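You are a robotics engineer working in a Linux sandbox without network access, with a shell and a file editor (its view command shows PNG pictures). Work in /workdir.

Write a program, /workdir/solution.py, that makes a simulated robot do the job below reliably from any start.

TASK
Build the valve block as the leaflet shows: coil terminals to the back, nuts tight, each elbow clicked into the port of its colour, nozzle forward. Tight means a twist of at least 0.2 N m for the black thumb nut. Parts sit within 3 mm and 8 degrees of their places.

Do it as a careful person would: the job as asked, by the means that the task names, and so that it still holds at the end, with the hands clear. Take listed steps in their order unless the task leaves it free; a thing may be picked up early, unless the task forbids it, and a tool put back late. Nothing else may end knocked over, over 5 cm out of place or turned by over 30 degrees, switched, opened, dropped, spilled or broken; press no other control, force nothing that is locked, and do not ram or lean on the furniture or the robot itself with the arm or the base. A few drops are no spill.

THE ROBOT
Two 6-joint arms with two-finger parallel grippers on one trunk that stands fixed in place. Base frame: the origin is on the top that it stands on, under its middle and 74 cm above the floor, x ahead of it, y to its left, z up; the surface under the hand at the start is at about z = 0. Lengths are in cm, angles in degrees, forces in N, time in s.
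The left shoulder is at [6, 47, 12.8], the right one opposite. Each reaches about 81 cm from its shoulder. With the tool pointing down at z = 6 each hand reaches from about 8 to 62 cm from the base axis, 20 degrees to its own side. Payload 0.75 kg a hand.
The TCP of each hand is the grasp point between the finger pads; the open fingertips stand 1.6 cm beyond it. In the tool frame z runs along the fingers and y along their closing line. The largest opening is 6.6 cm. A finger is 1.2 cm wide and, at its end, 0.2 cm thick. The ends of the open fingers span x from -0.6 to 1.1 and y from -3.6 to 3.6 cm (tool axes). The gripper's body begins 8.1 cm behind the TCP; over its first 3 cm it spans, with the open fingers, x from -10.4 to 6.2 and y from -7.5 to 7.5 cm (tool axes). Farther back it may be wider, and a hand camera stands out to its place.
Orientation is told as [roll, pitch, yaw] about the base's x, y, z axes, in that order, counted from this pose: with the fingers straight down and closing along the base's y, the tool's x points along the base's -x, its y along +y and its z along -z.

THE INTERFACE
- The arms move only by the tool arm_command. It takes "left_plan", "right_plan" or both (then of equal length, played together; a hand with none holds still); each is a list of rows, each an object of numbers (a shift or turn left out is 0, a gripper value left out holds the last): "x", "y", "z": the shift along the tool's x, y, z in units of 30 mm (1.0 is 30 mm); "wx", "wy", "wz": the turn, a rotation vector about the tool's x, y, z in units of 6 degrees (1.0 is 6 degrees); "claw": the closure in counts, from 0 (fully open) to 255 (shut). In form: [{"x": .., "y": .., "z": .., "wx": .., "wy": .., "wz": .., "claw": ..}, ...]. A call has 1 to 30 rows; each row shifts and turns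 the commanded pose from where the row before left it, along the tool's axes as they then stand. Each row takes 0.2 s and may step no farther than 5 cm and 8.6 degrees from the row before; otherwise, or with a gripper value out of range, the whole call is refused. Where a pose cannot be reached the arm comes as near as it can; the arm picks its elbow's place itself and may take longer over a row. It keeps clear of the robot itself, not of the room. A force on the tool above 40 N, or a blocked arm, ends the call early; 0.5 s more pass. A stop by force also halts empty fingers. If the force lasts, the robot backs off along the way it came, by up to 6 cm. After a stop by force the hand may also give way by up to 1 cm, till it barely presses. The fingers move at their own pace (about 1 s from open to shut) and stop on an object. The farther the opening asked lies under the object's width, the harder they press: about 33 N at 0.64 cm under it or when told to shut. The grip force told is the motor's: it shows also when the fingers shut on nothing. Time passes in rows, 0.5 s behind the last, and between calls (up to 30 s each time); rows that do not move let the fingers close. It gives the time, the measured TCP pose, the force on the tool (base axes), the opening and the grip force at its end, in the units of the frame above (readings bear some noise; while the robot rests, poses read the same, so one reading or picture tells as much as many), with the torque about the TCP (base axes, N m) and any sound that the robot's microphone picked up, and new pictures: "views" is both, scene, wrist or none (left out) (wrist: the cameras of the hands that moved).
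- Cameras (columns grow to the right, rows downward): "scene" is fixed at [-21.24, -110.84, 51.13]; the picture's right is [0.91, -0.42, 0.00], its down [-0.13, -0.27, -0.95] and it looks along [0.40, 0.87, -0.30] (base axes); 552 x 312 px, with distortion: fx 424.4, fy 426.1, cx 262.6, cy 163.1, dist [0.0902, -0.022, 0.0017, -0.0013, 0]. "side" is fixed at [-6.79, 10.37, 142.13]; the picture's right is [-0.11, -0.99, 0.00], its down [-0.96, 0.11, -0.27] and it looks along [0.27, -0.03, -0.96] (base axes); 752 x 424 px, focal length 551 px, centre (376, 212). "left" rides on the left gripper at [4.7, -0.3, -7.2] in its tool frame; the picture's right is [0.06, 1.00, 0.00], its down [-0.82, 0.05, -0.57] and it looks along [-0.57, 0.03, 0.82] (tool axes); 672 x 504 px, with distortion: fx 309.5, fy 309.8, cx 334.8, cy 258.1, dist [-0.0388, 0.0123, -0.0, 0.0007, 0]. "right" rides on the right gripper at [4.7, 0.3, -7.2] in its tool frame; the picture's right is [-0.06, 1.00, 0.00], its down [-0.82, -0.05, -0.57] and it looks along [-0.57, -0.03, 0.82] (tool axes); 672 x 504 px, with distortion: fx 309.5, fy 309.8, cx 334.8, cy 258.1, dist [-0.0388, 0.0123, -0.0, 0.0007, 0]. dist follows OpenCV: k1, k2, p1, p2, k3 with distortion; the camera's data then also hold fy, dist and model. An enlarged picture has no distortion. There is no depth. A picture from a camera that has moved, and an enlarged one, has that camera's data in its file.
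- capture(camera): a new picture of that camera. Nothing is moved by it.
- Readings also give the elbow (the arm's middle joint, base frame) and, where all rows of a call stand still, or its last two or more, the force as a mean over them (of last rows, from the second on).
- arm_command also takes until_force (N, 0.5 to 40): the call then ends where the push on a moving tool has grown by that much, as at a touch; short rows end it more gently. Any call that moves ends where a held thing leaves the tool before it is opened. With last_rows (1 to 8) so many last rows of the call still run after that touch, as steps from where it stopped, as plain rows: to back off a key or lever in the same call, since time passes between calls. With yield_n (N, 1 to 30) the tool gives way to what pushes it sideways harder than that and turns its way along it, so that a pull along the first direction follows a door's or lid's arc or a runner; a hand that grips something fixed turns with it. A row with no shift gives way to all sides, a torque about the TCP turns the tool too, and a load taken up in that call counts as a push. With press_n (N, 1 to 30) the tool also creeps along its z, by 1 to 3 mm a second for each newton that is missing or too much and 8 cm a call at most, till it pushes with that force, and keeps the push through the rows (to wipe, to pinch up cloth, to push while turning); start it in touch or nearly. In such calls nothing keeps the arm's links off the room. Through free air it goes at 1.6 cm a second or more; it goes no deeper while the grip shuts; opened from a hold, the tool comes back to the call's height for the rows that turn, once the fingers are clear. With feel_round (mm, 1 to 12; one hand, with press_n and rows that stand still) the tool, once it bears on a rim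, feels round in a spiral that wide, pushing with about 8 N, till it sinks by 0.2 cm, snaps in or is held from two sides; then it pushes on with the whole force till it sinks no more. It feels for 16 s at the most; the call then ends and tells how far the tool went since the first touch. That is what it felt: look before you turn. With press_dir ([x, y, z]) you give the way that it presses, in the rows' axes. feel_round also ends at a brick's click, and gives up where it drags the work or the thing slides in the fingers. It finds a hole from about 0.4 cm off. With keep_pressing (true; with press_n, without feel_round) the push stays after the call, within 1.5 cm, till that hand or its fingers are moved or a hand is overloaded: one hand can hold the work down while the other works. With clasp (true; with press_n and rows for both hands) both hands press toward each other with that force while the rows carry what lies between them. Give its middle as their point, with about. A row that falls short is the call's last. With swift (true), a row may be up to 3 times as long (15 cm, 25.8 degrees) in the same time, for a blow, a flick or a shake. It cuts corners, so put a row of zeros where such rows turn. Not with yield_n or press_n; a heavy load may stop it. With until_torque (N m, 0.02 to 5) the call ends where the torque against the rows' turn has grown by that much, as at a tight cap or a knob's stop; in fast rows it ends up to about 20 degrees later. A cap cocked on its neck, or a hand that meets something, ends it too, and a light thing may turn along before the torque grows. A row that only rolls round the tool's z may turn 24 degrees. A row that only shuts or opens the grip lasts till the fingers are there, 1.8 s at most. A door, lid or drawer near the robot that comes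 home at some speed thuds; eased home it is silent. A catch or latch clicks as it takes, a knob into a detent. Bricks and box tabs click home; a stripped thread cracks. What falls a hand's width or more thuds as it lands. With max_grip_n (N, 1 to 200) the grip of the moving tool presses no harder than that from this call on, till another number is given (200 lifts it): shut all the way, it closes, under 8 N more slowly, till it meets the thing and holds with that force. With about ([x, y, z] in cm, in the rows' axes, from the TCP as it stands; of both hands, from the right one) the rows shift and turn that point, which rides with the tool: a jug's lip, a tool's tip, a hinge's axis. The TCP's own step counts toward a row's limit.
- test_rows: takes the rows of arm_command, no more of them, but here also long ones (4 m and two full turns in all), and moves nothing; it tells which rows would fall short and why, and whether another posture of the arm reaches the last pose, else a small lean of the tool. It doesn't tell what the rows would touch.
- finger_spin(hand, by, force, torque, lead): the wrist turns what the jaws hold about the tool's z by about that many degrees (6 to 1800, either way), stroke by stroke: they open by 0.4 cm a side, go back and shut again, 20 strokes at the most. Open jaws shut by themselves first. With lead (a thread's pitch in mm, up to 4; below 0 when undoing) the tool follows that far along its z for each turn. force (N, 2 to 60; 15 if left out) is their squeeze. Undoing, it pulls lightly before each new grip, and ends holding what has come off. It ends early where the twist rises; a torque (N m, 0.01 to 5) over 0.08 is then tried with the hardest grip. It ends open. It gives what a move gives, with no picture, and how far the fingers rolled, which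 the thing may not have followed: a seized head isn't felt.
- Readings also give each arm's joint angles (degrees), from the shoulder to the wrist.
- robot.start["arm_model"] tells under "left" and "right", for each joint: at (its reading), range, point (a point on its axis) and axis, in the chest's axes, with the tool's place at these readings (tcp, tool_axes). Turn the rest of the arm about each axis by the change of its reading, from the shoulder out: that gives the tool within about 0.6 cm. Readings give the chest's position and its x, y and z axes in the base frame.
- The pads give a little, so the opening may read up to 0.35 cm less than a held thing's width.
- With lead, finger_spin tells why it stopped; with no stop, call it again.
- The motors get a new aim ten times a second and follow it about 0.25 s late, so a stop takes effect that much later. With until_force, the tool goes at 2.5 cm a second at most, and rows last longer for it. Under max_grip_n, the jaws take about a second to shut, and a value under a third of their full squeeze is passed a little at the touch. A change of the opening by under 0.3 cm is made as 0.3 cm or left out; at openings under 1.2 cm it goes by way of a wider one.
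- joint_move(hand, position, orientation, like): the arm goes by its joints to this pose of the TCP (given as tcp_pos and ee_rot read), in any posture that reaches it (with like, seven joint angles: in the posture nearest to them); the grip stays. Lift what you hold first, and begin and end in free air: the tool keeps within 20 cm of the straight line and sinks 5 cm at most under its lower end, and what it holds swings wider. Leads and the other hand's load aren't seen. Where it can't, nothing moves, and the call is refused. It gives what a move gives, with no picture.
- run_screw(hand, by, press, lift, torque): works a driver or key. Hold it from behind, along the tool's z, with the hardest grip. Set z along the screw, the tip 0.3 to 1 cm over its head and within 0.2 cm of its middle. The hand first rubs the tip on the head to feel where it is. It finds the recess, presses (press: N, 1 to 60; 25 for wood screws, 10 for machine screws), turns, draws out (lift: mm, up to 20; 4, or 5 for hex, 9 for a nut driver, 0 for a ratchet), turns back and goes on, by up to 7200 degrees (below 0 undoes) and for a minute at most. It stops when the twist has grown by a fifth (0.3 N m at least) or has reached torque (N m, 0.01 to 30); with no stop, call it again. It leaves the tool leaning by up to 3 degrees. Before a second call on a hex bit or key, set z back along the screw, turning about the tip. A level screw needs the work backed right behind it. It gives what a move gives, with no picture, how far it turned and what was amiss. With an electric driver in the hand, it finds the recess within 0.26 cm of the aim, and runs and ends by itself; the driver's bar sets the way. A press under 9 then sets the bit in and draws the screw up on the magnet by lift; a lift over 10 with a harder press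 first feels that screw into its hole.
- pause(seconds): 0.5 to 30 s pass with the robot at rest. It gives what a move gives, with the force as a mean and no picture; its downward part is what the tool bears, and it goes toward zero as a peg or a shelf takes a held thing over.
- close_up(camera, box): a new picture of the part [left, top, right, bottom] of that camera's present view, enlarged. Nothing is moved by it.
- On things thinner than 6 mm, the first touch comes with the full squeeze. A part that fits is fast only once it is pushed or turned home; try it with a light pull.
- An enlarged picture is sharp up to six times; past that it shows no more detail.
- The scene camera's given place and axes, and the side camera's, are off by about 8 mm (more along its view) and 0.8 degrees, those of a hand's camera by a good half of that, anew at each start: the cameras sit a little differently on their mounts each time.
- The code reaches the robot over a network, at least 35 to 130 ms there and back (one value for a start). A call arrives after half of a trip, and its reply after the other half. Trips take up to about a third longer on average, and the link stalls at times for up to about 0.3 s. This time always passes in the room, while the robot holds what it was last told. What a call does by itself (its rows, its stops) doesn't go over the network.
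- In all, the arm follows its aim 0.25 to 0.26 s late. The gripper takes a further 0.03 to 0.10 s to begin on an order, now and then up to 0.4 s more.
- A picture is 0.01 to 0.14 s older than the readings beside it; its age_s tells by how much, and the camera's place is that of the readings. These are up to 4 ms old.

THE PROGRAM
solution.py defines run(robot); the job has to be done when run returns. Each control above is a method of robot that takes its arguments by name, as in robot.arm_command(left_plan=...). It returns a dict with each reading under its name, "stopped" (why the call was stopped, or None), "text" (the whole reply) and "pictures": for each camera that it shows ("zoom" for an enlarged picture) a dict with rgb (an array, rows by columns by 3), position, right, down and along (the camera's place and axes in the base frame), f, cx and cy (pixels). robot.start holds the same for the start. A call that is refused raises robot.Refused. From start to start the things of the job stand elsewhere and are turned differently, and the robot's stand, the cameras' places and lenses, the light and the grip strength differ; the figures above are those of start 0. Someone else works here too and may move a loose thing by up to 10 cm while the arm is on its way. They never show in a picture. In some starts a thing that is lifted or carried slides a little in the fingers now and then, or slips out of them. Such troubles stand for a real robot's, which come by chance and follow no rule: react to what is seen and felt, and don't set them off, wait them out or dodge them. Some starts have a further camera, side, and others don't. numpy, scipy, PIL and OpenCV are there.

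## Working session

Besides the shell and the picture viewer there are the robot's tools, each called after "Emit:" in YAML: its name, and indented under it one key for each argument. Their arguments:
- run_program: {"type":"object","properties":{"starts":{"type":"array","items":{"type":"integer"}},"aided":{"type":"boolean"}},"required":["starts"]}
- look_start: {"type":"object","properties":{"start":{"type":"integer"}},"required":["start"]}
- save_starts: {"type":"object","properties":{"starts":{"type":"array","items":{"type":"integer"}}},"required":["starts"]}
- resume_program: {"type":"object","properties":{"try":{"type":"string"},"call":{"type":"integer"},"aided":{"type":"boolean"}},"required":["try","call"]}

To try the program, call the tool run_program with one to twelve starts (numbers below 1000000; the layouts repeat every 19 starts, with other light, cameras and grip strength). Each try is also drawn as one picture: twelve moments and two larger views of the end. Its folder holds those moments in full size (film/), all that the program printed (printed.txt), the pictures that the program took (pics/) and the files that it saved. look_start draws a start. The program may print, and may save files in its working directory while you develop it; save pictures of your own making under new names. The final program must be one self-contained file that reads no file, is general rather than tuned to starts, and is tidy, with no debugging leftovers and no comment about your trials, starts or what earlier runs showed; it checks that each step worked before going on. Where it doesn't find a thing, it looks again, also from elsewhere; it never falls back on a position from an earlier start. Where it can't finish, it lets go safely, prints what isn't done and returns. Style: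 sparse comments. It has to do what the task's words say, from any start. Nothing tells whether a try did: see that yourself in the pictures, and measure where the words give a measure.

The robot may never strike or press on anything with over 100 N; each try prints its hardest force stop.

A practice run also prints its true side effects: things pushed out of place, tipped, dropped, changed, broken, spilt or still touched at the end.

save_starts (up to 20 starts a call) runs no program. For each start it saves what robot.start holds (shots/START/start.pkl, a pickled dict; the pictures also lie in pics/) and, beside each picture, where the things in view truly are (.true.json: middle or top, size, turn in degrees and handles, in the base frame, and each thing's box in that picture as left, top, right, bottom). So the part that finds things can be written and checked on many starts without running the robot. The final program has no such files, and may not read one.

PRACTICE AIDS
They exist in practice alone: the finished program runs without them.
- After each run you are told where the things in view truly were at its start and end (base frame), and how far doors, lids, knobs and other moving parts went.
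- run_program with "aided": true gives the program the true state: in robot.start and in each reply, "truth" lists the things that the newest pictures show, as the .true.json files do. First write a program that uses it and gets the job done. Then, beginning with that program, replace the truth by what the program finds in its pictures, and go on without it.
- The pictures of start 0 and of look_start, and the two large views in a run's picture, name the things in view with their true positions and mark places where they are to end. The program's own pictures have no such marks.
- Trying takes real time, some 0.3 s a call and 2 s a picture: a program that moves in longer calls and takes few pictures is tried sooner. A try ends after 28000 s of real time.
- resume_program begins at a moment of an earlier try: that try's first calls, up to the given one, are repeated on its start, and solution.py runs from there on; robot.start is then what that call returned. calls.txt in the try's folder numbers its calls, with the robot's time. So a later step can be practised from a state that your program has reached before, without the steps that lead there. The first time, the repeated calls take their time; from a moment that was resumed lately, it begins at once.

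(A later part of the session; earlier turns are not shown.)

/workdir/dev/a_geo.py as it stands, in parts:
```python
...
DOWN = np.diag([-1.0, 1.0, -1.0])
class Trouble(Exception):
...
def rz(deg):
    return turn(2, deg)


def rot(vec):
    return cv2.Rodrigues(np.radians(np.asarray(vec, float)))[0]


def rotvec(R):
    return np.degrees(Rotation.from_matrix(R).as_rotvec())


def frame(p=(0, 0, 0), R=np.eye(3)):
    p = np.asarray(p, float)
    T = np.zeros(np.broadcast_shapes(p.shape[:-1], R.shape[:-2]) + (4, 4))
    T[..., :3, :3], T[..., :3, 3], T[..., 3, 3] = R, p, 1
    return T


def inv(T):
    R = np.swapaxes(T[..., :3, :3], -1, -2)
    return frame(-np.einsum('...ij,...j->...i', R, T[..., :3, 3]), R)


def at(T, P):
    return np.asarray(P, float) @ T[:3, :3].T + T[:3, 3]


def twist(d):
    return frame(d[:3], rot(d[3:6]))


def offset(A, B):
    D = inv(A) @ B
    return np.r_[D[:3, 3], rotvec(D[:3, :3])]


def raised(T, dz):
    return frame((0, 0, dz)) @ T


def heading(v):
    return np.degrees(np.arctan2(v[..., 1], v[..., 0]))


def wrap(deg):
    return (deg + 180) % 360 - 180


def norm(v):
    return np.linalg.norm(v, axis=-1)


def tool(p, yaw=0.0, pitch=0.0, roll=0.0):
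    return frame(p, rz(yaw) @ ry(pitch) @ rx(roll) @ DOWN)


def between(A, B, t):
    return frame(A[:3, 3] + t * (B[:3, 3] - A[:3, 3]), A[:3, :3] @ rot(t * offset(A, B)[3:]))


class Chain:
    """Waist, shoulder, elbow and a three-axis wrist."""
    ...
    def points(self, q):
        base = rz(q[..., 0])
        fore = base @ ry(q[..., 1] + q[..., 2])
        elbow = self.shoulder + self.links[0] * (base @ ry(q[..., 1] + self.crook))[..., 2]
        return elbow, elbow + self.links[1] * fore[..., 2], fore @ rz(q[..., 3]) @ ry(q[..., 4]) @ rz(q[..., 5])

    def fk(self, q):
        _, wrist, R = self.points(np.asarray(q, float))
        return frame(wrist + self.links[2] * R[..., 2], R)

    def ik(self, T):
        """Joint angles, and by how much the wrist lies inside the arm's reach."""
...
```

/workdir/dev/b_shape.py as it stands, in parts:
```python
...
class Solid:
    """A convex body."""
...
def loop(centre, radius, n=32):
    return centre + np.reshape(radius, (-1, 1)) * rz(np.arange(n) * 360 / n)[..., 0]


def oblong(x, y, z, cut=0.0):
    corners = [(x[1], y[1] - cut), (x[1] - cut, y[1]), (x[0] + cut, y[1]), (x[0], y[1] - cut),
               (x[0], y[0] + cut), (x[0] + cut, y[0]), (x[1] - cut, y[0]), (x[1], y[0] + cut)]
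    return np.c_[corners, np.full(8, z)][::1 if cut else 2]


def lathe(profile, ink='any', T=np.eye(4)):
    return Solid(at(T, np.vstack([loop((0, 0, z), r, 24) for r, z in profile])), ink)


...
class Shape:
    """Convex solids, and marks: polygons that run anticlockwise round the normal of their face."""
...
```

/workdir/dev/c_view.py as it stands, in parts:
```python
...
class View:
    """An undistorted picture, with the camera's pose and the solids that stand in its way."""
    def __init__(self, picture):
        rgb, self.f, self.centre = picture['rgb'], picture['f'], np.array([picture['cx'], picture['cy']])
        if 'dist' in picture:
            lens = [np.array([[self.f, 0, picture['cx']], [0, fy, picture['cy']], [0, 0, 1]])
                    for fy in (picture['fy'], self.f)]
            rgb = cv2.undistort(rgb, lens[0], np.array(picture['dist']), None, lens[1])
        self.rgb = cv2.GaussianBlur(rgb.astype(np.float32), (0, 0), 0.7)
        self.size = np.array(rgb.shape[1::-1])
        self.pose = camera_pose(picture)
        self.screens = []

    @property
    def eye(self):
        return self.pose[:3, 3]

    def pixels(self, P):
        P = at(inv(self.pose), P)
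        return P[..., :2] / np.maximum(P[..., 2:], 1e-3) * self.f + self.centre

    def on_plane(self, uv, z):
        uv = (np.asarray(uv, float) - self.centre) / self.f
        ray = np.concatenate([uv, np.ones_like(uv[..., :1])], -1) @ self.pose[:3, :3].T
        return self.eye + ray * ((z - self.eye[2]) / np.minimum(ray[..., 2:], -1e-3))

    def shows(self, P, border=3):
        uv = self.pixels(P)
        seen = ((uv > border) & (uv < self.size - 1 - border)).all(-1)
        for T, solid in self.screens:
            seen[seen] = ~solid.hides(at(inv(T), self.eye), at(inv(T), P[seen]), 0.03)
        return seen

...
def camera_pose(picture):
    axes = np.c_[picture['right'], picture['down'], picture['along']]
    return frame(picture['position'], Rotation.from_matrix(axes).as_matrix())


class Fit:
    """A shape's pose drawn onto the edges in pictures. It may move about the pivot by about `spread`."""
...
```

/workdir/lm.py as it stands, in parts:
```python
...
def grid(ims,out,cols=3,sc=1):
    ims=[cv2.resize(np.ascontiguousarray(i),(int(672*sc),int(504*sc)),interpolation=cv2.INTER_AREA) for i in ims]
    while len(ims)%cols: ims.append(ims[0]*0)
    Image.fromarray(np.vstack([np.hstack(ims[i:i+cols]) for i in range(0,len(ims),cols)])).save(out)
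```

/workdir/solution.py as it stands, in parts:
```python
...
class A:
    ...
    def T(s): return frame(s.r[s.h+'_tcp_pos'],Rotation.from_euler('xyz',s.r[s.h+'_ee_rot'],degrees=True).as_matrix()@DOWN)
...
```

View /tmp/a.png

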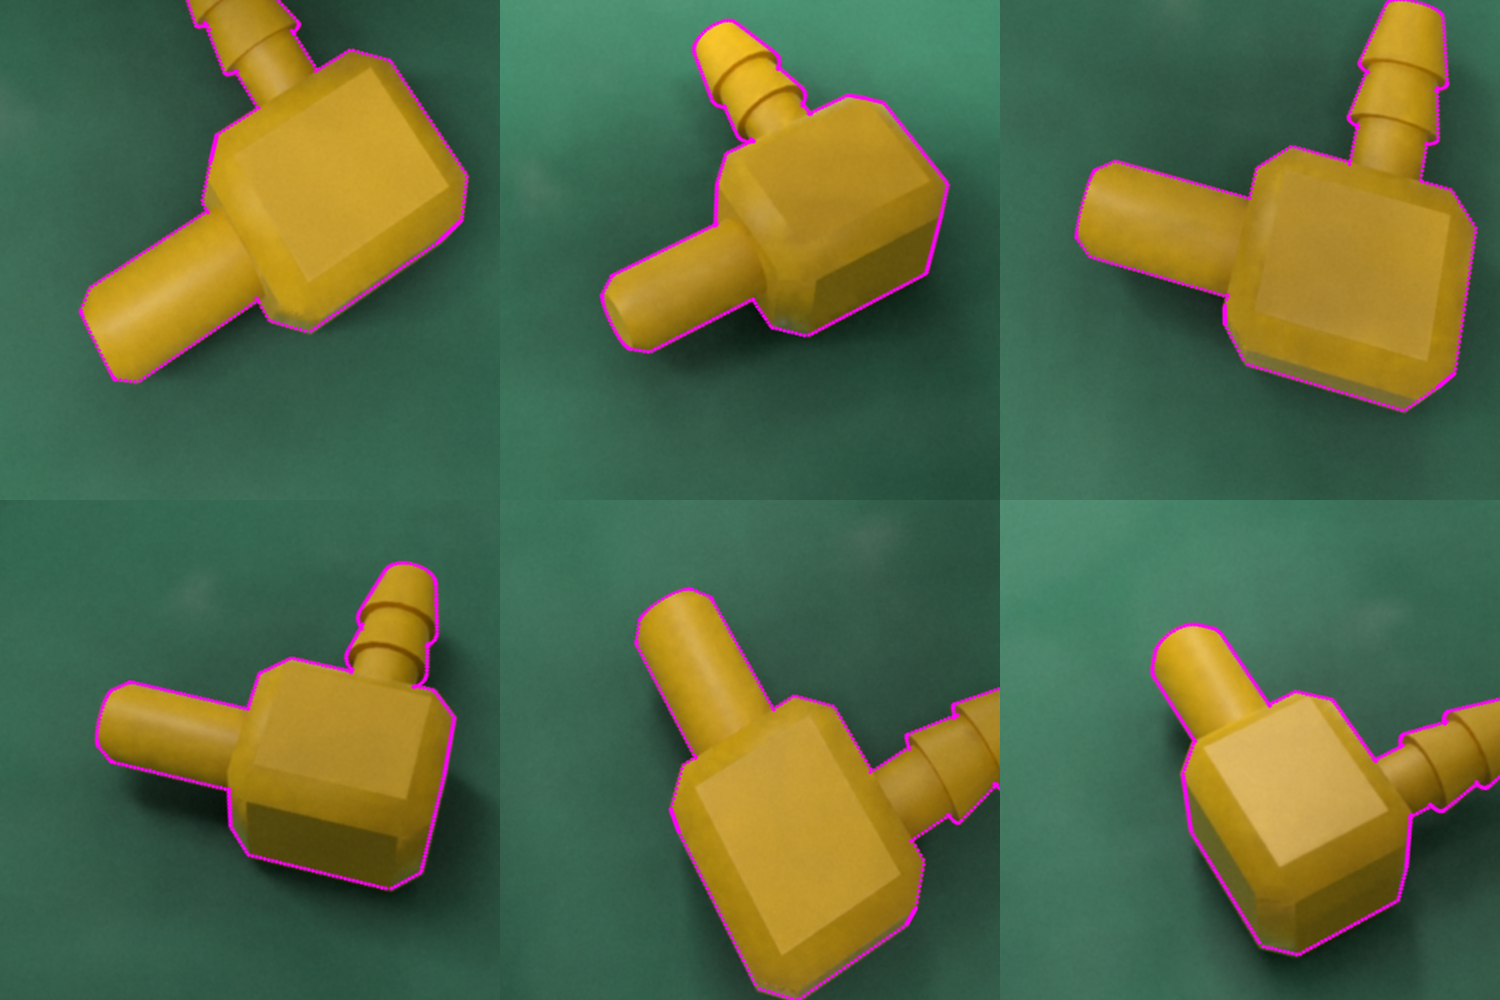

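```bash
cd /workdir/dev; cat > b2_things.py <<'E'


# ---------------------------------------------------------------- the things on the bench

TOP, PORT_X, TUBE_X, ROW, STUDS = 3.0, -2.45, 0.856, (6, 2, -2, -6), (9.6, -9.6)
COLOURS = 'red', 'yellow', 'green', 'blue'


def block_shape(ports):
    solids = [lathe([(0.736, 0), (0.736, 2.64), (0.68, 2.7)], 'yellow', frame((TUBE_X, y, TOP))) for y in ROW]
    for y in STUDS:
        solids += [lathe(profile, 'any', frame((TUBE_X, y, 0)))
                   for profile in ([(0.7, TOP), (0.7, 5.8)], [(0.3, 5.8), (0.3, 8.3), (0.22, 8.4)])]
    marks = [(loop((PORT_X, y, TOP), r), ink) for y, colour in zip(ROW, ports)
             for r, ink in ((1.041, colour), (0.565, 'any'))]
    return Shape(solids, marks, 0.2)


def fingers(opening):
    return [Solid(np.vstack([oblong((-0.22, 0.8), (0, 0.16), 1.64), oblong((-1.85, 1.72), (0.445, 2.2), -3)])
                  * (1, s, 1) + (0, s * opening / 2, 0), 'dark') for s in (1, -1)]


def finger_roots(opening):
    return [Solid(np.vstack([oblong((-1.9, 1.8), (0.4, 2.3), -3), oblong((-2.6, 2.6), (0.5, 5.5), -4.2),
                             oblong((-2.6, 3.4), (0.5, 5.5), -7)]) * (1, s, 1) + (0, s * opening / 2, 0))
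            for s in (1, -1)]


def hand_points(opening):
    """Points on the fingers, and on the rest of the hand."""
    half = opening / 2
    tips = [(x, s * (half + y), 1.64 - d) for s in (1, -1) for d in (0, 0.5, 1, 1.7, 2.6, 3.6, 4.6)
            for x in np.linspace(-0.22 - 0.35 * d, 0.8 + 0.2 * d, 3) for y in (0.1 * d, 0.16 + 0.42 * d)]
    body = [(x, s * (half + y), -5) for s in (1, -1) for x in (-2.4, 0.4, 3.3) for y in (0.5, 2.2, 4)]
    body += [(x, y, -8.1) for x in (-2.2, 2.2) for y in np.linspace(-7.5, 7.5, 9)]
    body += [(x, y, z) for y in (-2.4, -0.8, 0.8, 2.4) for x, z in (
        (4, -7.3), (5.5, -7.3), (6.3, -8.4), (-5, -10), (-8, -9.8), (-10.6, -9.4), (-11.4, -12.3))]
    return np.array(tips), np.vstack([body] + [loop((0, 0, z), 4.5, 10) for z in (-13, -18, -23)])
E
cat > d_arm.py <<'E'


# ---------------------------------------------------------------- the arms

class Arm:
    """One arm. Its pose is the true one: the readings corrected by what its camera has seen."""

    SLACK = np.array([0.3, 0.55, 0.4, 0.2, 0.25, 0.35])
    DOUBT = np.array([2, 2, 2, 2.5, 2.5, 2.5, 0.5, 0.5, 0.4, 0.4, 0.4, 0.6, 0.6, 0.6, 0.6, 0.6, 0.2, 0.15, 0.15, 0.3])

    def __init__(self, robot, side):
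        self.robot, self.side, self.sign = robot, side, 1 if side == 'left' else -1
        self.chain = Chain(robot.start['arm_model'][side], robot.start['chest position'])
        self.errors, self.shift, self.lag = np.zeros(20), np.eye(4), np.zeros(6)
        self.sightings, self.finger_fit, self.load = [], None, None
        self.take(robot.start)
        self.told_mount = inv(self.chain.fk(self.q)) @ camera_pose(robot.start['pictures'][side])

    def take(self, reply):
        R = Rotation.from_euler('xyz', reply[self.side + '_ee_rot'], degrees=True).as_matrix() @ DOWN
        self.q = self.chain.ik(frame(reply[self.side + '_tcp_pos'], R))[0]
        self.opening, self.reply = reply[self.side + '_opening'], reply

    def bias(self, q):
        elbow, wrist, _ = self.chain.points(q)
        out = rz(q[..., 0])[..., 0]
        levers = [((wrist - p) * out).sum(-1)[..., None] / 30 for p in (self.chain.shoulder, elbow)]
        return self.errors[:6] + sum(k * lever * u for k, lever, u in zip(self.errors[6:8], levers, np.eye(6)[1:]))

    @property
    def stand(self):
        return self.shift @ frame(self.chain.shoulder) @ twist(self.errors[14:]) @ frame(-self.chain.shoulder)

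    @property
    def mount(self):
        return self.told_mount @ twist(self.errors[8:14])

    @property
    def pose(self):
        return self.locate(self.q)

    def locate(self, q):
        return self.stand @ self.chain.fk(q + self.bias(q))

    def joints(self, T):
        q, margin = self.chain.ik(inv(self.stand) @ T)
        return q - self.bias(q), margin

    def strain(self, T):
        """What it costs the arm to take these poses; infinite where it can't."""
        q, margin = self.joints(T)
        room = np.minimum(q - self.chain.limits[:, 0], self.chain.limits[:, 1] - q).min(-1)
        cost = np.maximum(2.5 - margin, 0) + np.maximum(15 - room, 0) / 10 + np.maximum(35 - q[..., 4], 0) / 10
        return np.where((margin > 0.5) & (room > 5) & (q[..., 4] > 15), cost + np.abs(q[..., 5]) / 200, np.inf)

    def calibrate(self, block, free):
        """Fits the joints' and the mount's errors, and the block's place if it is free, to the sightings."""
        def misfit(x):
            self.errors = x[:20]
            place = block @ twist([x[20], x[21], 0, 0, 0, x[22]])
            cameras = self.locate(np.array([s[0] for s in self.sightings])) @ self.mount
            rows = [weight @ offset(place, C @ seen) for C, (_, seen, weight) in zip(cameras, self.sightings)]
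            if self.finger_fit:
                rows.append(self.finger_fit[1] @ offset(np.eye(4), self.mount @ self.finger_fit[0]))
            rows = np.concatenate(rows)
            return np.r_[rows / (1 + (rows / 3) ** 2) ** 0.3, x[:20] / self.DOUBT, x[20:] * (0.2 if free else 1e3)]

        x = least_squares(misfit, np.r_[self.errors, 0, 0, 0], x_scale='jac', max_nfev=30).x
        misfit(x)
        return block @ twist([x[20], x[21], 0, 0, 0, x[22]])

    def look(self, point=None, zoom=1.0):
        """A picture from the hand's camera, enlarged round a point if one is given."""
        if point is None:
            picture = self.robot.capture(camera=self.side)['pictures'][self.side]
        else:
            whole = self.robot.start['pictures'][self.side]
            size = np.array(whole['rgb'].shape[1::-1])
            p = at(inv(self.pose @ self.mount), point)
            middle = np.clip(p[:2] / p[2] * whole['f'] + size / 2, size / 2 / zoom, size - size / 2 / zoom)
            window = np.r_[middle - size / 2 / zoom, middle + size / 2 / zoom]
            picture = self.robot.close_up(camera=self.side, box=window.round(1).tolist())['pictures']['zoom']
        view = View(picture)
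        self.q = view.q = self.chain.ik(view.pose @ inv(self.told_mount))[0]
        view.arm, view.opening = self, self.opening
        return self.register(view)

    def register(self, view):
        view.hand = self.locate(view.q)
        view.pose = view.hand @ self.mount
        view.screens = [(view.hand, solid) for solid in fingers(view.opening) + finger_roots(view.opening)]
        return view

    def play(self, path, opening=None, pressing=False, **options):
        """Runs through joint angles, a row each. The motors' aim stays beyond a touch only while pressing."""
        for i in range(0, len(path), 30):
            part = path[i:i + 30]
            poses = self.chain.fk(np.vstack([self.q + self.lag, part]))
            rows = [dict(zip(('x', 'y', 'z', 'wx', 'wy', 'wz'), (offset(A, B) / [3, 3, 3, 6, 6, 6]).tolist()))
                    for A, B in zip(poses, poses[1:])]
            if opening is not None:
                rows[0]['claw'] = float(np.clip(255 * (1 - opening / 6.62), 0, 255))
            self.take(self.robot.arm_command(**{self.side + '_plan': rows}, **options))
            self.behind = part[-1] - self.q
            stopped = self.reply['stopped']
            self.lag = self.behind if pressing and not stopped else np.clip(self.behind, -self.SLACK, self.SLACK)
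            if stopped:
                self.lag = np.zeros(6)
                return False
        return True

    def grip(self, opening):
        self.take(self.robot.arm_command(**{self.side + '_plan': [{'claw': 255 * max(1 - opening / 6.62, 0.0)}]}))

    def timed(self, path, speed=1.0):
        """The joint angles of a path at even times, starting and ending gently."""
        poses = self.chain.fk(path)
        steps = [offset(A, B) for A, B in zip(poses, poses[1:])]
        rows = np.r_[0, np.cumsum([max(norm(d[:3]) / 4, norm(d[3:]) / 7.5, 1e-6) for d in steps])]
        t = np.linspace(0, 1, int(1.6 * rows[-1] / speed) + 3)[1:]
        return np.stack([np.interp((3 - 2 * t) * t * t * rows[-1], rows, q) for q in path.T], 1)

    def straight(self, A, B):
        return self.joints(np.array([between(A, B, t) for t in np.linspace(0, 1, 7)]))[0]

    def follow(self, legs, speed=1.0, **options):
        path = np.vstack([self.timed(leg, speed) for leg in legs])
        drive = np.clip(np.diff(np.vstack([self.q, path]), axis=0) * 1e3, -1, 1)
        for i in range(1, len(drive)):
            drive[i] += drive[i - 1] * (1 - np.abs(drive[i]))
        return self.play(path + drive * self.SLACK, **options)

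    def move(self, goal, speed=0.6, **options):
        return self.follow([self.straight(self.pose, goal)], speed, **options)

    def within_reach(self, T):
        inward = np.r_[self.chain.shoulder[:2] - T[:2, 3], 0]
        options = frame(np.arange(30)[:, None] * inward / norm(inward)) @ T
        return options[np.argmax(self.joints(options)[1] > 0.7)] if self.joints(T)[1] < 0.4 else T

    def travel(self, goal, ground, opening=None):
        """Goes up, across and down, as low as the ground allows."""
        wide = max(self.opening, opening or 0)
        for height in np.arange(min(self.pose[2, 3], goal[2, 3]), 36, 1.5):
            up, over = (self.within_reach(raised(T, max(height - T[2, 3], 0))) for T in (self.pose, goal))
            across = np.linspace(self.joints(up)[0], self.joints(over)[0], 50)
            if ground.clear(self.locate(across), wide, self.load, roomy=True).all():
                break
        else:
            raise Trouble('no free way for the %s arm' % self.side)
        legs = [self.straight(self.pose, up), across, self.straight(over, goal)]
        arrived = self.follow([leg for leg in legs if np.ptp(leg, axis=0).max() > 0.3] or [across], opening=opening)
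        miss = offset(self.pose, goal)
        if not arrived or norm(miss[:3]) > 1.5 or norm(miss[3:]) > 5:
            raise Trouble('the %s arm did not get to its pose: %s' % (self.side, self.reply['stopped']))

    def settle(self, goal, across=0.06, up=0.15, turned=0.7, tries=6, point=(0, 0, 0)):
        """Brings a point of the tool to its place with the fewest joints, each driven past its friction."""
        scale = np.array([across, across, up, turned, turned, turned])
        tip = frame(point)

        def error(T):
            return np.r_[(goal @ tip - T @ tip)[:3, 3], rotvec(goal[:3, :3] @ T[:3, :3].T)] / scale

        for _ in range(tries):
            now = error(self.pose)
            if norm(now[:2]) < 1 and np.abs(now[2:]).max() < 1:
                return True
            J = np.array([now - error(T) for T in self.locate(self.q + 0.01 * np.eye(6))]).T / 0.01
            choices = []
            for used in np.array(list(itertools.product((1, 0), repeat=6))[:-1]):
                d = np.linalg.lstsq(J * used, now, rcond=None)[0] * used
                choices.append((np.sum((J @ d - now) ** 2) + 0.01 * np.sum((J * used) ** 2), d))
            d = min(choices, key=lambda choice: choice[0])[1]
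            self.play(np.tile(self.q + np.where(d != 0, d + np.sign(d) * self.SLACK, 0.6 * self.lag), (2, 1)))
        return False
E
cat > d2_ground.py <<'E'


class Ground:
    """How high things stand over the bench, on a grid."""

    CELL, CORNER, SIZE = 0.25, np.array([-25, -75]), (440, 600)

    def __init__(self, obstacles, base=0.0):
        heights = np.zeros(self.SIZE, np.float32) + np.float32(base)
        for P in sorted(obstacles, key=lambda P: P[:, 2].max()):
            rim = cv2.convexHull(self.cells(P)[:, ::-1].astype(np.int32))
            cv2.fillConvexPoly(heights, rim, float(P[:, 2].max()))
        heights = np.maximum(heights, base).astype(np.float32)
        self.near, self.far = (cv2.dilate(heights, cv2.getStructuringElement(cv2.MORPH_ELLIPSE, (n, n)))
                               for n in (3, 11))

    @classmethod
    def cells(cls, P):
        return np.clip(np.round((P[..., :2] - cls.CORNER) / cls.CELL), 0, np.array(cls.SIZE) - 1).astype(int)

    def gap(self, heights, poses, P):
        P = P @ np.swapaxes(poses[:, :3, :3], 1, 2) + poses[:, None, :3, 3]
        i = self.cells(P)
        return (P[..., 2] - heights[i[..., 0], i[..., 1]]).min(1)

    def clear(self, poses, opening, load=None, roomy=False):
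        """Which of these poses the hand can take: at work, or with the room that it needs on the way."""
        tips, body = hand_points(opening)
        if load is not None:
            tips = np.vstack([tips, load])
        gap = self.gap(self.far, poses, tips) - 0.9 if roomy else self.gap(self.near, poses, tips) + 0.02
        return (gap > 0) & (self.gap(self.far, poses, body) > 0.7)
E
python3 - <<'E'
s=open('c_view.py').read()
s=s.replace("""        self.screens = []

""","""        self.screens = []
        logs = np.log(self.rgb + 6)
        self.chroma = logs[..., ::2] - logs[..., 1:2]

""")
s=s.replace("""    def shows(self""","""    def read(self, image, P):
        u, v = np.moveaxis(np.clip(self.pixels(P) + 0.5, 0, self.size - 1).astype(int), -1, 0)
        return image[v, u]

    def shows(self""")
s+='''

def weighting(info, floor):
    """The matrix that scales a pose's misfit by how sure the fit was; it is never surer than `floor`."""
    return np.linalg.cholesky(np.linalg.inv(np.linalg.inv(info + 1e-3 * np.eye(6)) + np.diag(np.square(floor)))).T


def find_rings(view):
    """The colours and centres of what looks like the ring round a port."""
    vivid = (norm(view.chroma) > 0.3) & (view.rgb.max(2) > 50)
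    _, _, stats, centres = cv2.connectedComponentsWithStats(vivid.astype(np.uint8))
    rings = []
    for p in view.on_plane(centres[stats[:, 4] > 40], TOP):
        band, rim = loop(p, 0.8), loop(p, 1.35)
        if view.shows(band).all() and view.read(vivid, band).mean() > 0.8 and view.read(vivid, rim).mean() < 0.2:
            hue = heading(np.median(view.read(view.chroma, band), 0))
            rings.append((COLOURS[np.argmin(np.abs(wrap(hue - np.array([-5, -80, -155, 125]))))], p))
    return rings
'''
open('c_view.py','w').write(s)
E
cat > e_data.py <<'E'


import pickle
SURVEY = [(22, 14, 0), (38, 22, 0), (48, 38, 0), (26, 38, 0), (12, 18, -10), (12, 22, -130)]
class Job:
    def __init__(self, robot):
        self.arms = [Arm(robot, 'left'), Arm(robot, 'right')]
        self.block = self.ports = None
        self.views = []
        self.ground = Ground([], 24)

    def park(self, arm):
        arm.travel(tool((24, 38 * arm.sign, 28)), self.ground, 6.62)

    def sight_block(self, view):
        rings = find_rings(view)
        if self.ports is None:
            for four in itertools.combinations(sorted(rings, key=lambda ring: -ring[1][1]), 4):
                colours, P = zip(*four)
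                steps = np.diff(P, axis=0)
                if len(set(colours)) == 4 and np.abs(norm(steps) - 4).max() < 0.6 and np.ptp(steps, axis=0).max() < 0.5:
                    R = rz(heading(steps.sum(0)) + 90)
                    self.block, self.ports = frame(np.mean(P, 0) - R @ (PORT_X, 0, TOP), R), colours
                    self.block_shape = block_shape(colours)
                    break
            else:
                return False
        ports = {colour: np.array([PORT_X, y, TOP]) for colour, y in zip(self.ports, ROW)}
        rings = [(ports[c], view.pixels(p)) for c, p in rings if norm(at(self.block, ports[c]) - p) < 5 and c != 'yellow']
        if len(rings) < 2:
            return False
        P, uv = map(np.array, zip(*rings))
        spread = np.array([3, 3, 1, 2, 2, 5])
        d = least_squares(lambda d: np.r_[(view.pixels(at(self.block @ twist(d), P)) - uv).ravel(), d / spread], np.zeros(6)).x
        pose = self.block @ twist(d)
        fit = Fit([view], self.block_shape, pose, spread, 0.5, pose)
        print(view.arm.side,len(rings),fit.count,round(fit.score,2))
        if fit.score < 0.4:
            return False
        view.arm.sightings.append((view.q, inv(view.pose) @ fit.pose, weighting(fit.info / 4, [0.03] * 3 + [0.1] * 3)))
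        return True

def run(robot):
    job = Job(robot);log=[]
    def look(arm,tag):
        arm.play(np.tile(arm.q+arm.lag,(1,1)))
        v=arm.look();log.append(dict(side=arm.side,tag=tag,q=v.q,opening=v.opening,pic=dict(rgb=v.raw,f=v.f,cx=v.centre[0],cy=v.centre[1],position=v.pose[:3,3],right=v.pose[:3,0],down=v.pose[:3,1],along=v.pose[:3,2])));return v
    try:
        for arm in job.arms:
            arm.move(arm.within_reach(raised(arm.pose,max(28-arm.pose[2,3],.1))))
        job.park(job.arms[1])
        for arm in job.arms:
            for x,y,yaw in SURVEY:
                arm.travel(tool((x,y*arm.sign,28),yaw*arm.sign),job.ground,6.62)
                job.sight_block(look(arm,'survey'))
            job.park(arm)
        for arm in job.arms:
            if arm.sightings: job.block=arm.calibrate(job.block,arm is job.arms[0])
        B=job.block
        ground=Ground([at(B,oblong((-6,6),(-13,13),8.5))]+[at(B,oblong((11+d/2.75,40),(-40,40),d)) for d in range(2,28,2)]+[loop((0,0,60),5)],3)
        for arm in job.arms:
            target=at(B,(-1,2*arm.sign,TOP))
            for yaw,pitch,roll,dist in CAL:
                cands=[]
                for k in (1,.6,.2):
                  for extra in (0,8,16,24):
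                    out=np.r_[target[:2]-arm.chain.shoulder[:2],0];R=rot(np.cross(out/norm(out),(0,0,1))*extra)@tool((0,0,0),yaw*arm.sign,pitch*k,roll*k*arm.sign)[:3,:3]
                    ray=np.array([0,-.35,1])*dist
                    cands.append(frame(target-R@at(arm.mount,ray),R))
                cands=np.array(cands);ok=np.isfinite(arm.strain(cands))&ground.clear(cands,6.6,roomy=True)
                if not ok.any(): print('skip',yaw);continue
                arm.travel(cands[np.argmax(ok)],ground,6.62)
                if job.sight_block(look(arm,'cal')): job.block=arm.calibrate(job.block,arm is job.arms[0])
            arm.travel(tool((26,32*arm.sign,16),-25*arm.sign,20),ground,6.62);look(arm,'fingers');arm.grip(2.5);look(arm,'fingers')
            arm.travel(tool((24,38*arm.sign,28)),ground,6.62)
            print(np.round(arm.errors,2),job.block[:3,3].round(2),heading(job.block[:,0]).round(2))
    finally:
        pickle.dump(log,open('log.pkl','wb'))
CAL=[(0,0,0,20),(35,-15,0,17),(-40,10,15,17),(-85,0,0,19),(0,-25,-15,16),(-20,-10,30,18)]
E
sed -i 's/        self.size = np.array(rgb.shape\[1::-1\])/        self.size, self.raw = np.array(rgb.shape[1::-1]), rgb/' c_view.py
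cat a_geo.py b_shape.py b2_things.py c_view.py d_arm.py d2_ground.py e_data.py > ../solution.py; python3 -c "import sys;sys.path.append('..');import solution"; cp ../solution.py /tmp/sol_data.py
```

```text
(no output)
```

Emit:
run_program:
  starts: [0]

```text
start 0: the program crashed; ended at 24 s after 19 calls; force stops 0; side effects: none; picture: runs/010_start0/film.png
truly, at the start (base frame, cm): valve plunger middle [29.2, 14.9, 1.4], turned 38.0 degrees; valve coil middle [49.2, -6.2, 1.4], turned -152.0 degrees; valve plunger middle [48.5, 14.1, 1.4], turned -91.0 degrees; valve coil middle [55.4, 30.0, 1.4], turned 125.0 degrees; valve plunger middle [29.8, 37.2, 1.4], turned -23.0 degrees; valve coil middle [35.8, 22.6, 1.4], turned -157.0 degrees; valve plunger middle [17.1, 24.6, 1.4], turned 27.0 degrees; valve coil middle [38.7, 38.6, 1.4], turned -12.0 degrees; clamp bar middle [30.1, -8.4, 0.5], turned -101.0 degrees; red hose elbow middle [62.5, -23.8, 0.8], turned 105.0 degrees; yellow hose elbow middle [57.6, -23.6, 0.8], turned 4.0 degrees; green hose elbow middle [49.3, -12.8, 0.8], turned -136.0 degrees; blue hose elbow middle [53.6, -31.9, 0.8], turned -179.0 degrees; black thumb nut middle [49.4, 7.1, 0.8], turned -166.0 degrees; black thumb nut middle [40.1, -23.9, 0.8], turned -166.0 degrees; air manifold middle [41.4, 0.0, 4.6], turned -90.0 degrees
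truly, at the end (base frame, cm): valve plunger middle [29.2, 14.9, 1.4], turned 38.0 degrees; valve coil middle [49.2, -6.2, 1.4], turned -152.0 degrees; valve plunger middle [48.5, 14.1, 1.4], turned -91.0 degrees; valve coil middle [55.4, 30.0, 1.4], turned 125.0 degrees; valve coil middle [35.8, 22.6, 1.4], turned -157.0 degrees; valve plunger middle [17.1, 24.6, 1.4], turned 27.0 degrees; valve coil middle [38.7, 38.6, 1.4], turned -12.0 degrees; clamp bar middle [30.1, -8.4, 0.5], turned -101.0 degrees; red hose elbow middle [62.5, -23.8, 0.8], turned 105.0 degrees; yellow hose elbow middle [57.6, -23.6, 0.8], turned 4.0 degrees; green hose elbow middle [49.3, -12.8, 0.8], turned -136.0 degrees; blue hose elbow middle [53.6, -31.9, 0.8], turned -179.0 degrees; black thumb nut middle [49.4, 7.1, 0.8], turned -166.0 degrees; black thumb nut middle [40.1, -23.9, 0.8], turned -166.0 degrees; air manifold middle [41.4, 0.0, 4.6], turned -90.0 degrees
Traceback (most recent call last):
  File "solution.py", line 634, in run
    arm.travel(tool((x,y*arm.sign,28),yaw*arm.sign),job.ground,6.62)
    ~~~~~~~~~~^^^^^^^^^^^^^^^^^^^^^^^^^^^^^^^^^^^^^^^^^^^^^^^^^^^^^^
  File "solution.py", line 527, in travel
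    raise Trouble('the %s arm did not get to its pose: %s' % (self.side, self.reply['stopped']))
<run_path>.Trouble: the left arm did not get to its pose: None
```

```bash
cd /workdir; wc -l solution.py dev/[a-e]*_*.py; cat runs/010_start0/printed.txt | head; tail -4 runs/010_start0/calls.txt | cut -c1-900; ls runs/010_start0
```

```text
  659 solution.py
  130 dev/a_geo.py
   39 dev/b2_things.py
   82 dev/b_shape.py
  121 dev/c_view.py
   32 dev/d2_ground.py
  176 dev/d_arm.py
   79 dev/e_data.py
 1318 total
Traceback (most recent call last):
  File "solution.py", line 634, in run
    arm.travel(tool((x,y*arm.sign,28),yaw*arm.sign),job.ground,6.62)
    ~~~~~~~~~~^^^^^^^^^^^^^^^^^^^^^^^^^^^^^^^^^^^^^^^^^^^^^^^^^^^^^^
  File "solution.py", line 527, in travel
    raise Trouble('the %s arm did not get to its pose: %s' % (self.side, self.reply['stopped']))
16 21.1 s arm_command
17 21.9 s arm_command
18 22.0 s capture
19 23.5 s arm_command
calls.txt
film
film.png
log.pkl
pics
printed.txt
solution.py
```

```bash
cd /workdir/dev; cat > spy.py <<'E'


import pickle as _pk, sys as _sys, traceback as _tb
np.set_printoptions(precision=2, suppress=True, linewidth=200)
class Spy:
    def __init__(s, robot):
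        s.robot, s.start, s.Refused, s.n = robot, robot.start, robot.Refused, 0
        s.f = open('spy.txt', 'w'); s.p = open('spy.pkl', 'wb'); _pk.dump(('start', {}, robot.start), s.p)
        global SPY; SPY = s
    def note(s, *a):
        print('   #', *a, file=s.f, flush=True)
    def __getattr__(s, name):
        def call(**k):
            r = getattr(s.robot, name)(**k); s.n += 1
            _pk.dump((name, k, r), s.p); s.p.flush()
            fr = [f.name for f in _tb.extract_stack()[:-1] if f.filename.endswith('solution.py')][2:]
            h = 'left' if 'left_plan' in k else 'right' if 'right_plan' in k else k.get('hand')
            o = {a: (len(b) if a.endswith('plan') else b) for a, b in k.items()}
            extra = [l for l in r['text'].split('\n') if l and not l.startswith(('t:', 'left_', 'right_', 'chest'))]
            print(s.n, r.get('t'), '>'.join(fr), name, o, *([r[h + x] for x in ('_tcp_pos', '_ee_rot', '_force', '_opening')] if h and h + '_force' in r else []), ' | '.join(extra)[:400] if h else '', file=s.f, flush=True)
            return r
        return call
def note(*a): SPY.note(*a)
_run = run
def run(robot): _run(Spy(robot))
E
cat > mk.sh <<'E'
#!/bin/bash
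cd /workdir/dev; cat a_geo.py b_shape.py b2_things.py c_view.py d_arm.py d2_ground.py "$@" spy.py > ../solution.py; cd ..; python3 -c "import solution"; rm -rf __pycache__
E
chmod +x mk.sh; ./mk.sh e_data.py
```

```text
(no output)
```

Emit:
run_program:
  starts: [0]

```text
start 0: the program crashed; ended at 24 s after 19 calls; force stops 0; side effects: none; picture: runs/011_start0/film.png
truly, at the start (base frame, cm): valve plunger middle [29.2, 14.9, 1.4], turned 38.0 degrees; valve coil middle [49.2, -6.2, 1.4], turned -152.0 degrees; valve plunger middle [48.5, 14.1, 1.4], turned -91.0 degrees; valve coil middle [55.4, 30.0, 1.4], turned 125.0 degrees; valve plunger middle [29.8, 37.2, 1.4], turned -23.0 degrees; valve coil middle [35.8, 22.6, 1.4], turned -157.0 degrees; valve plunger middle [17.1, 24.6, 1.4], turned 27.0 degrees; valve coil middle [38.7, 38.6, 1.4], turned -12.0 degrees; clamp bar middle [30.1, -8.4, 0.5], turned -101.0 degrees; red hose elbow middle [62.5, -23.8, 0.8], turned 105.0 degrees; yellow hose elbow middle [57.6, -23.6, 0.8], turned 4.0 degrees; green hose elbow middle [49.3, -12.8, 0.8], turned -136.0 degrees; blue hose elbow middle [53.6, -31.9, 0.8], turned -179.0 degrees; black thumb nut middle [49.4, 7.1, 0.8], turned -166.0 degrees; black thumb nut middle [40.1, -23.9, 0.8], turned -166.0 degrees; air manifold middle [41.4, 0.0, 4.6], turned -90.0 degrees
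truly, at the end (base frame, cm): valve plunger middle [29.2, 14.9, 1.4], turned 38.0 degrees; valve coil middle [49.2, -6.2, 1.4], turned -152.0 degrees; valve plunger middle [48.5, 14.1, 1.4], turned -91.0 degrees; valve coil middle [55.4, 30.0, 1.4], turned 125.0 degrees; valve coil middle [35.8, 22.6, 1.4], turned -157.0 degrees; valve plunger middle [17.1, 24.6, 1.4], turned 27.0 degrees; valve coil middle [38.7, 38.6, 1.4], turned -12.0 degrees; clamp bar middle [30.1, -8.4, 0.5], turned -101.0 degrees; red hose elbow middle [62.5, -23.8, 0.8], turned 105.0 degrees; yellow hose elbow middle [57.6, -23.6, 0.8], turned 4.0 degrees; green hose elbow middle [49.3, -12.8, 0.8], turned -136.0 degrees; blue hose elbow middle [53.6, -31.9, 0.8], turned -179.0 degrees; black thumb nut middle [49.4, 7.1, 0.8], turned -166.0 degrees; black thumb nut middle [40.1, -23.9, 0.8], turned -166.0 degrees; air manifold middle [41.4, 0.0, 4.6], turned -90.0 degrees
Traceback (most recent call last):
  File "solution.py", line 684, in run
    def run(robot): _run(Spy(robot))
                    ~~~~^^^^^^^^^^^^
  File "solution.py", line 634, in run
    arm.travel(tool((x,y*arm.sign,28),yaw*arm.sign),job.ground,6.62)
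    ~~~~~~~~~~^^^^^^^^^^^^^^^^^^^^^^^^^^^^^^^^^^^^^^^^^^^^^^^^^^^^^^
  File "solution.py", line 527, in travel
    raise Trouble('the %s arm did not get to its pose: %s' % (self.side, self.reply['stopped']))
<run_path>.Trouble: the left arm did not get to its pose: None
```

```bash
cd /workdir; cut -c1-330 runs/011_start0/spy.txt | grep -v capture
```

```text
1 1.0 move>follow>play arm_command {'left_plan': 2} [30.98, 17.13, 27.87] [1.0, 0.9, -0.4] [-3.8, 3.8, -2.8] 6.61 left joints allow a turn about the tool's z of: [220.0, -120.0]
2 2.0 move>follow>play arm_command {'right_plan': 2} [32.98, -12.67, 27.8] [-1.2, 0.5, 0.5] [-5.3, -6.0, -3.9] 6.61 right joints allow a turn about the tool's z of: [120.0, -220.0]
3 5.2 park>travel>follow>play arm_command {'right_plan': 13} [23.87, -38.03, 28.2] [1.2, -0.4, 0.0] [1.9, 2.1, 3.3] 6.61 right joints allow a turn about the tool's z of: [150.0, -200.0]
4 6.9 travel>follow>play arm_command {'left_plan': 5} [22.15, 13.83, 27.96] [0.2, -0.5, 0.2] [2.4, -5.2, 2.9] 6.61 left joints allow a turn about the tool's z of: [240.0, -110.0]
5 7.7 look>play arm_command {'left_plan': 1} [22.15, 13.87, 27.96] [0.1, -0.6, 0.2] [2.9, -4.9, 3.3] 6.61 left joints allow a turn about the tool's z of: [240.0, -110.0]
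7 10.2 travel>follow>play arm_command {'left_plan': 9} [37.75, 22.09, 27.92] [-0.3, 0.5, -0.1] [-4.3, 2.5, -4.1] 6.61 left joints allow a turn about the tool's z of: [210.0, -130.0]
8 11.0 look>play arm_command {'left_plan': 1} [37.76, 22.08, 27.92] [-0.3, 0.6, -0.1] [-4.5, 2.1, -3.5] 6.61 left joints allow a turn about the tool's z of: [210.0, -130.0]
10 13.6 travel>follow>play arm_command {'left_plan': 9} [48.04, 38.12, 27.7] [-0.8, 0.6, 0.2] [-6.2, 0.0, -4.0] 6.61 left joints allow a turn about the tool's z of: [180.0, -160.0]
11 14.4 look>play arm_command {'left_plan': 1} [48.05, 38.13, 27.71] [-0.8, 0.6, 0.2] [-4.6, 0.4, -4.0] 6.61 left joints allow a turn about the tool's z of: [180.0, -160.0]
13 17.3 travel>follow>play arm_command {'left_plan': 11} [26.06, 38.06, 27.84] [0.0, -0.9, 0.6] [3.6, 0.0, 1.6] 6.61 left joints allow a turn about the tool's z of: [200.0, -150.0]
14 18.1 look>play arm_command {'left_plan': 1} [26.04, 38.07, 27.82] [0.0, -0.9, 0.6] [3.0, 0.3, 2.8] 6.61 left joints allow a turn about the tool's z of: [200.0, -150.0]
16 21.1 travel>follow>play arm_command {'left_plan': 12} [13.2, 18.61, 27.5] [0.7, -0.4, -9.2] [-0.4, 3.3, -2.3] 6.61 left hand out of reach, approached as far as the arm can: row 11 (row 11: the arm would meet the robot's body; short by 0.6 cm and 0.0 degrees) | left joints allow a turn about the tool's z of: [240.0, -100.0]
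17 21.8 look>play arm_command {'left_plan': 1} [13.19, 18.6, 27.51] [0.6, -0.4, -9.1] [-0.9, 3.2, -2.9] 6.61 left joints allow a turn about the tool's z of: [240.0, -100.0]
19 23.6 travel>follow>play arm_command {'left_plan': 27} [12.97, 18.7, 27.61] [0.3, -0.5, -10.7] [0.6, -2.3, -0.3] 6.61 left hand out of reach, approached as far as the arm can: row 5 (row 5: the arm would meet the robot's body; short by 0.2 cm and 4.0 degrees) | left joints allow a turn about the tool's z of: [90.0, -110.0]
```

```bash
cd /workdir/dev; cat > e_probe.py <<'E'

import pickle,re
def run(robot):
    L,R=Arm(robot,'left'),Arm(robot,'right');g=Ground([],24);log=[]
    R.travel(tool((30,-44,28)),g)
    for a in (L,):
      for z in (2.5,9,17,28):
        for yaw in (-170,-130,-85,-40,0,45):
            a.travel(tool((30,16,28),yaw),g);row=[]
            for az in (-10,15,45,75,100):
                u=rz(az)[:,0];path=[a.pose,tool(u*32+(0,0,28),yaw) if az<70 else tool((20,28,28),yaw),tool(u*26+(0,0,28),yaw),tool(u*26+(0,0,z),yaw)]+[tool(u*r+(0,0,z),yaw) for r in range(25,0,-1)]
                if az<0: path[1]=tool(u*26+(0,0,20),yaw);path[2]=tool(u*26+(0,0,19),yaw)
                rows=[dict(zip(('x','y','z','wx','wy','wz'),(offset(A,B)/[3,3,3,6,6,6]).tolist())) for A,B in zip(path,path[1:])]
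                t=robot.test_rows(left_plan=rows)['text'];log.append((z,yaw,az,t))
            pickle.dump(log,open('log.pkl','wb'))
E
./mk.sh e_probe.py
```

```text
(no output)
```

Emit:
run_program:
  starts: [0]

```text
start 0: the program ran to its end; ended at 109 s after 149 calls; force stops 0; side effects: none; picture: runs/012_start0/film.png
truly, at the start (base frame, cm): valve plunger middle [29.2, 14.9, 1.4], turned 38.0 degrees; valve coil middle [49.2, -6.2, 1.4], turned -152.0 degrees; valve plunger middle [48.5, 14.1, 1.4], turned -91.0 degrees; valve coil middle [55.4, 30.0, 1.4], turned 125.0 degrees; valve plunger middle [29.8, 37.2, 1.4], turned -23.0 degrees; valve coil middle [35.8, 22.6, 1.4], turned -157.0 degrees; valve plunger middle [17.1, 24.6, 1.4], turned 27.0 degrees; valve coil middle [38.7, 38.6, 1.4], turned -12.0 degrees; clamp bar middle [30.1, -8.4, 0.5], turned -101.0 degrees; red hose elbow middle [62.5, -23.8, 0.8], turned 105.0 degrees; yellow hose elbow middle [57.6, -23.6, 0.8], turned 4.0 degrees; green hose elbow middle [49.3, -12.8, 0.8], turned -136.0 degrees; blue hose elbow middle [53.6, -31.9, 0.8], turned -179.0 degrees; black thumb nut middle [49.4, 7.1, 0.8], turned -166.0 degrees; black thumb nut middle [40.1, -23.9, 0.8], turned -166.0 degrees; air manifold middle [41.4, 0.0, 4.6], turned -90.0 degrees
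truly, at the end (base frame, cm): valve plunger middle [29.2, 14.9, 1.4], turned 38.0 degrees; valve coil middle [49.2, -6.2, 1.4], turned -152.0 degrees; valve plunger middle [48.5, 14.1, 1.4], turned -91.0 degrees; valve coil middle [55.4, 30.0, 1.4], turned 125.0 degrees; valve plunger middle [29.8, 37.2, 1.4], turned -23.0 degrees; valve coil middle [35.8, 22.6, 1.4], turned -157.0 degrees; valve plunger middle [17.1, 24.6, 1.4], turned 27.0 degrees; valve coil middle [38.7, 38.6, 1.4], turned -12.0 degrees; clamp bar middle [30.1, -8.4, 0.5], turned -101.0 degrees; red hose elbow middle [62.5, -23.8, 0.8], turned 105.0 degrees; yellow hose elbow middle [57.6, -23.6, 0.8], turned 4.0 degrees; green hose elbow middle [49.3, -12.8, 0.8], turned -136.0 degrees; blue hose elbow middle [53.6, -31.9, 0.8], turned -179.0 degrees; black thumb nut middle [49.4, 7.1, 0.8], turned -166.0 degrees; black thumb nut middle [40.1, -23.9, 0.8], turned -166.0 degrees; air manifold middle [41.4, 0.0, 4.6], turned -90.0 degrees
```

```bash
cd /workdir; python3 - <<'E'
import pickle,re
L=pickle.load(open('runs/012_start0/log.pkl','rb'))
print(L[7]);print(L[13]);print(L[-1])
E
```

```text
(2.5, -130, 45, "left hand would fall short: row 10, 11, 12, 13, 14, 15, 16, 17, 18, 19, 20, 21, 22, 23, 24, 25, 26, 27, 28 (row 10: the arm would meet the robot's body; short by 0.4 cm and 0.0 degrees; no clear posture reaches the last pose from here)")
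(2.5, -85, 75, "left hand would fall short: row 2, 3, 4, 5, 6, 7, 8, 9, 10, 11, 12, 13, 14, 15, 16, 17, 18, 19, 20, 21, 22, 23, 24, 25, 26, 27, 28 (row 2: the arm would meet the robot's body; short by 4.4 cm and 0.0 degrees; no clear posture reaches the last pose from here)")
(28, 45, 100, "left hand would fall short: row 2, 3, 4, 5, 6, 7, 8, 9, 10, 11, 12, 13, 14, 15, 16, 17, 18, 19, 20, 21, 22, 23, 24, 25, 26, 27, 28 (row 2: the arm would meet the robot's body; short by 15.9 cm and 0.0 degrees; no clear posture reaches the last pose from here)")
```

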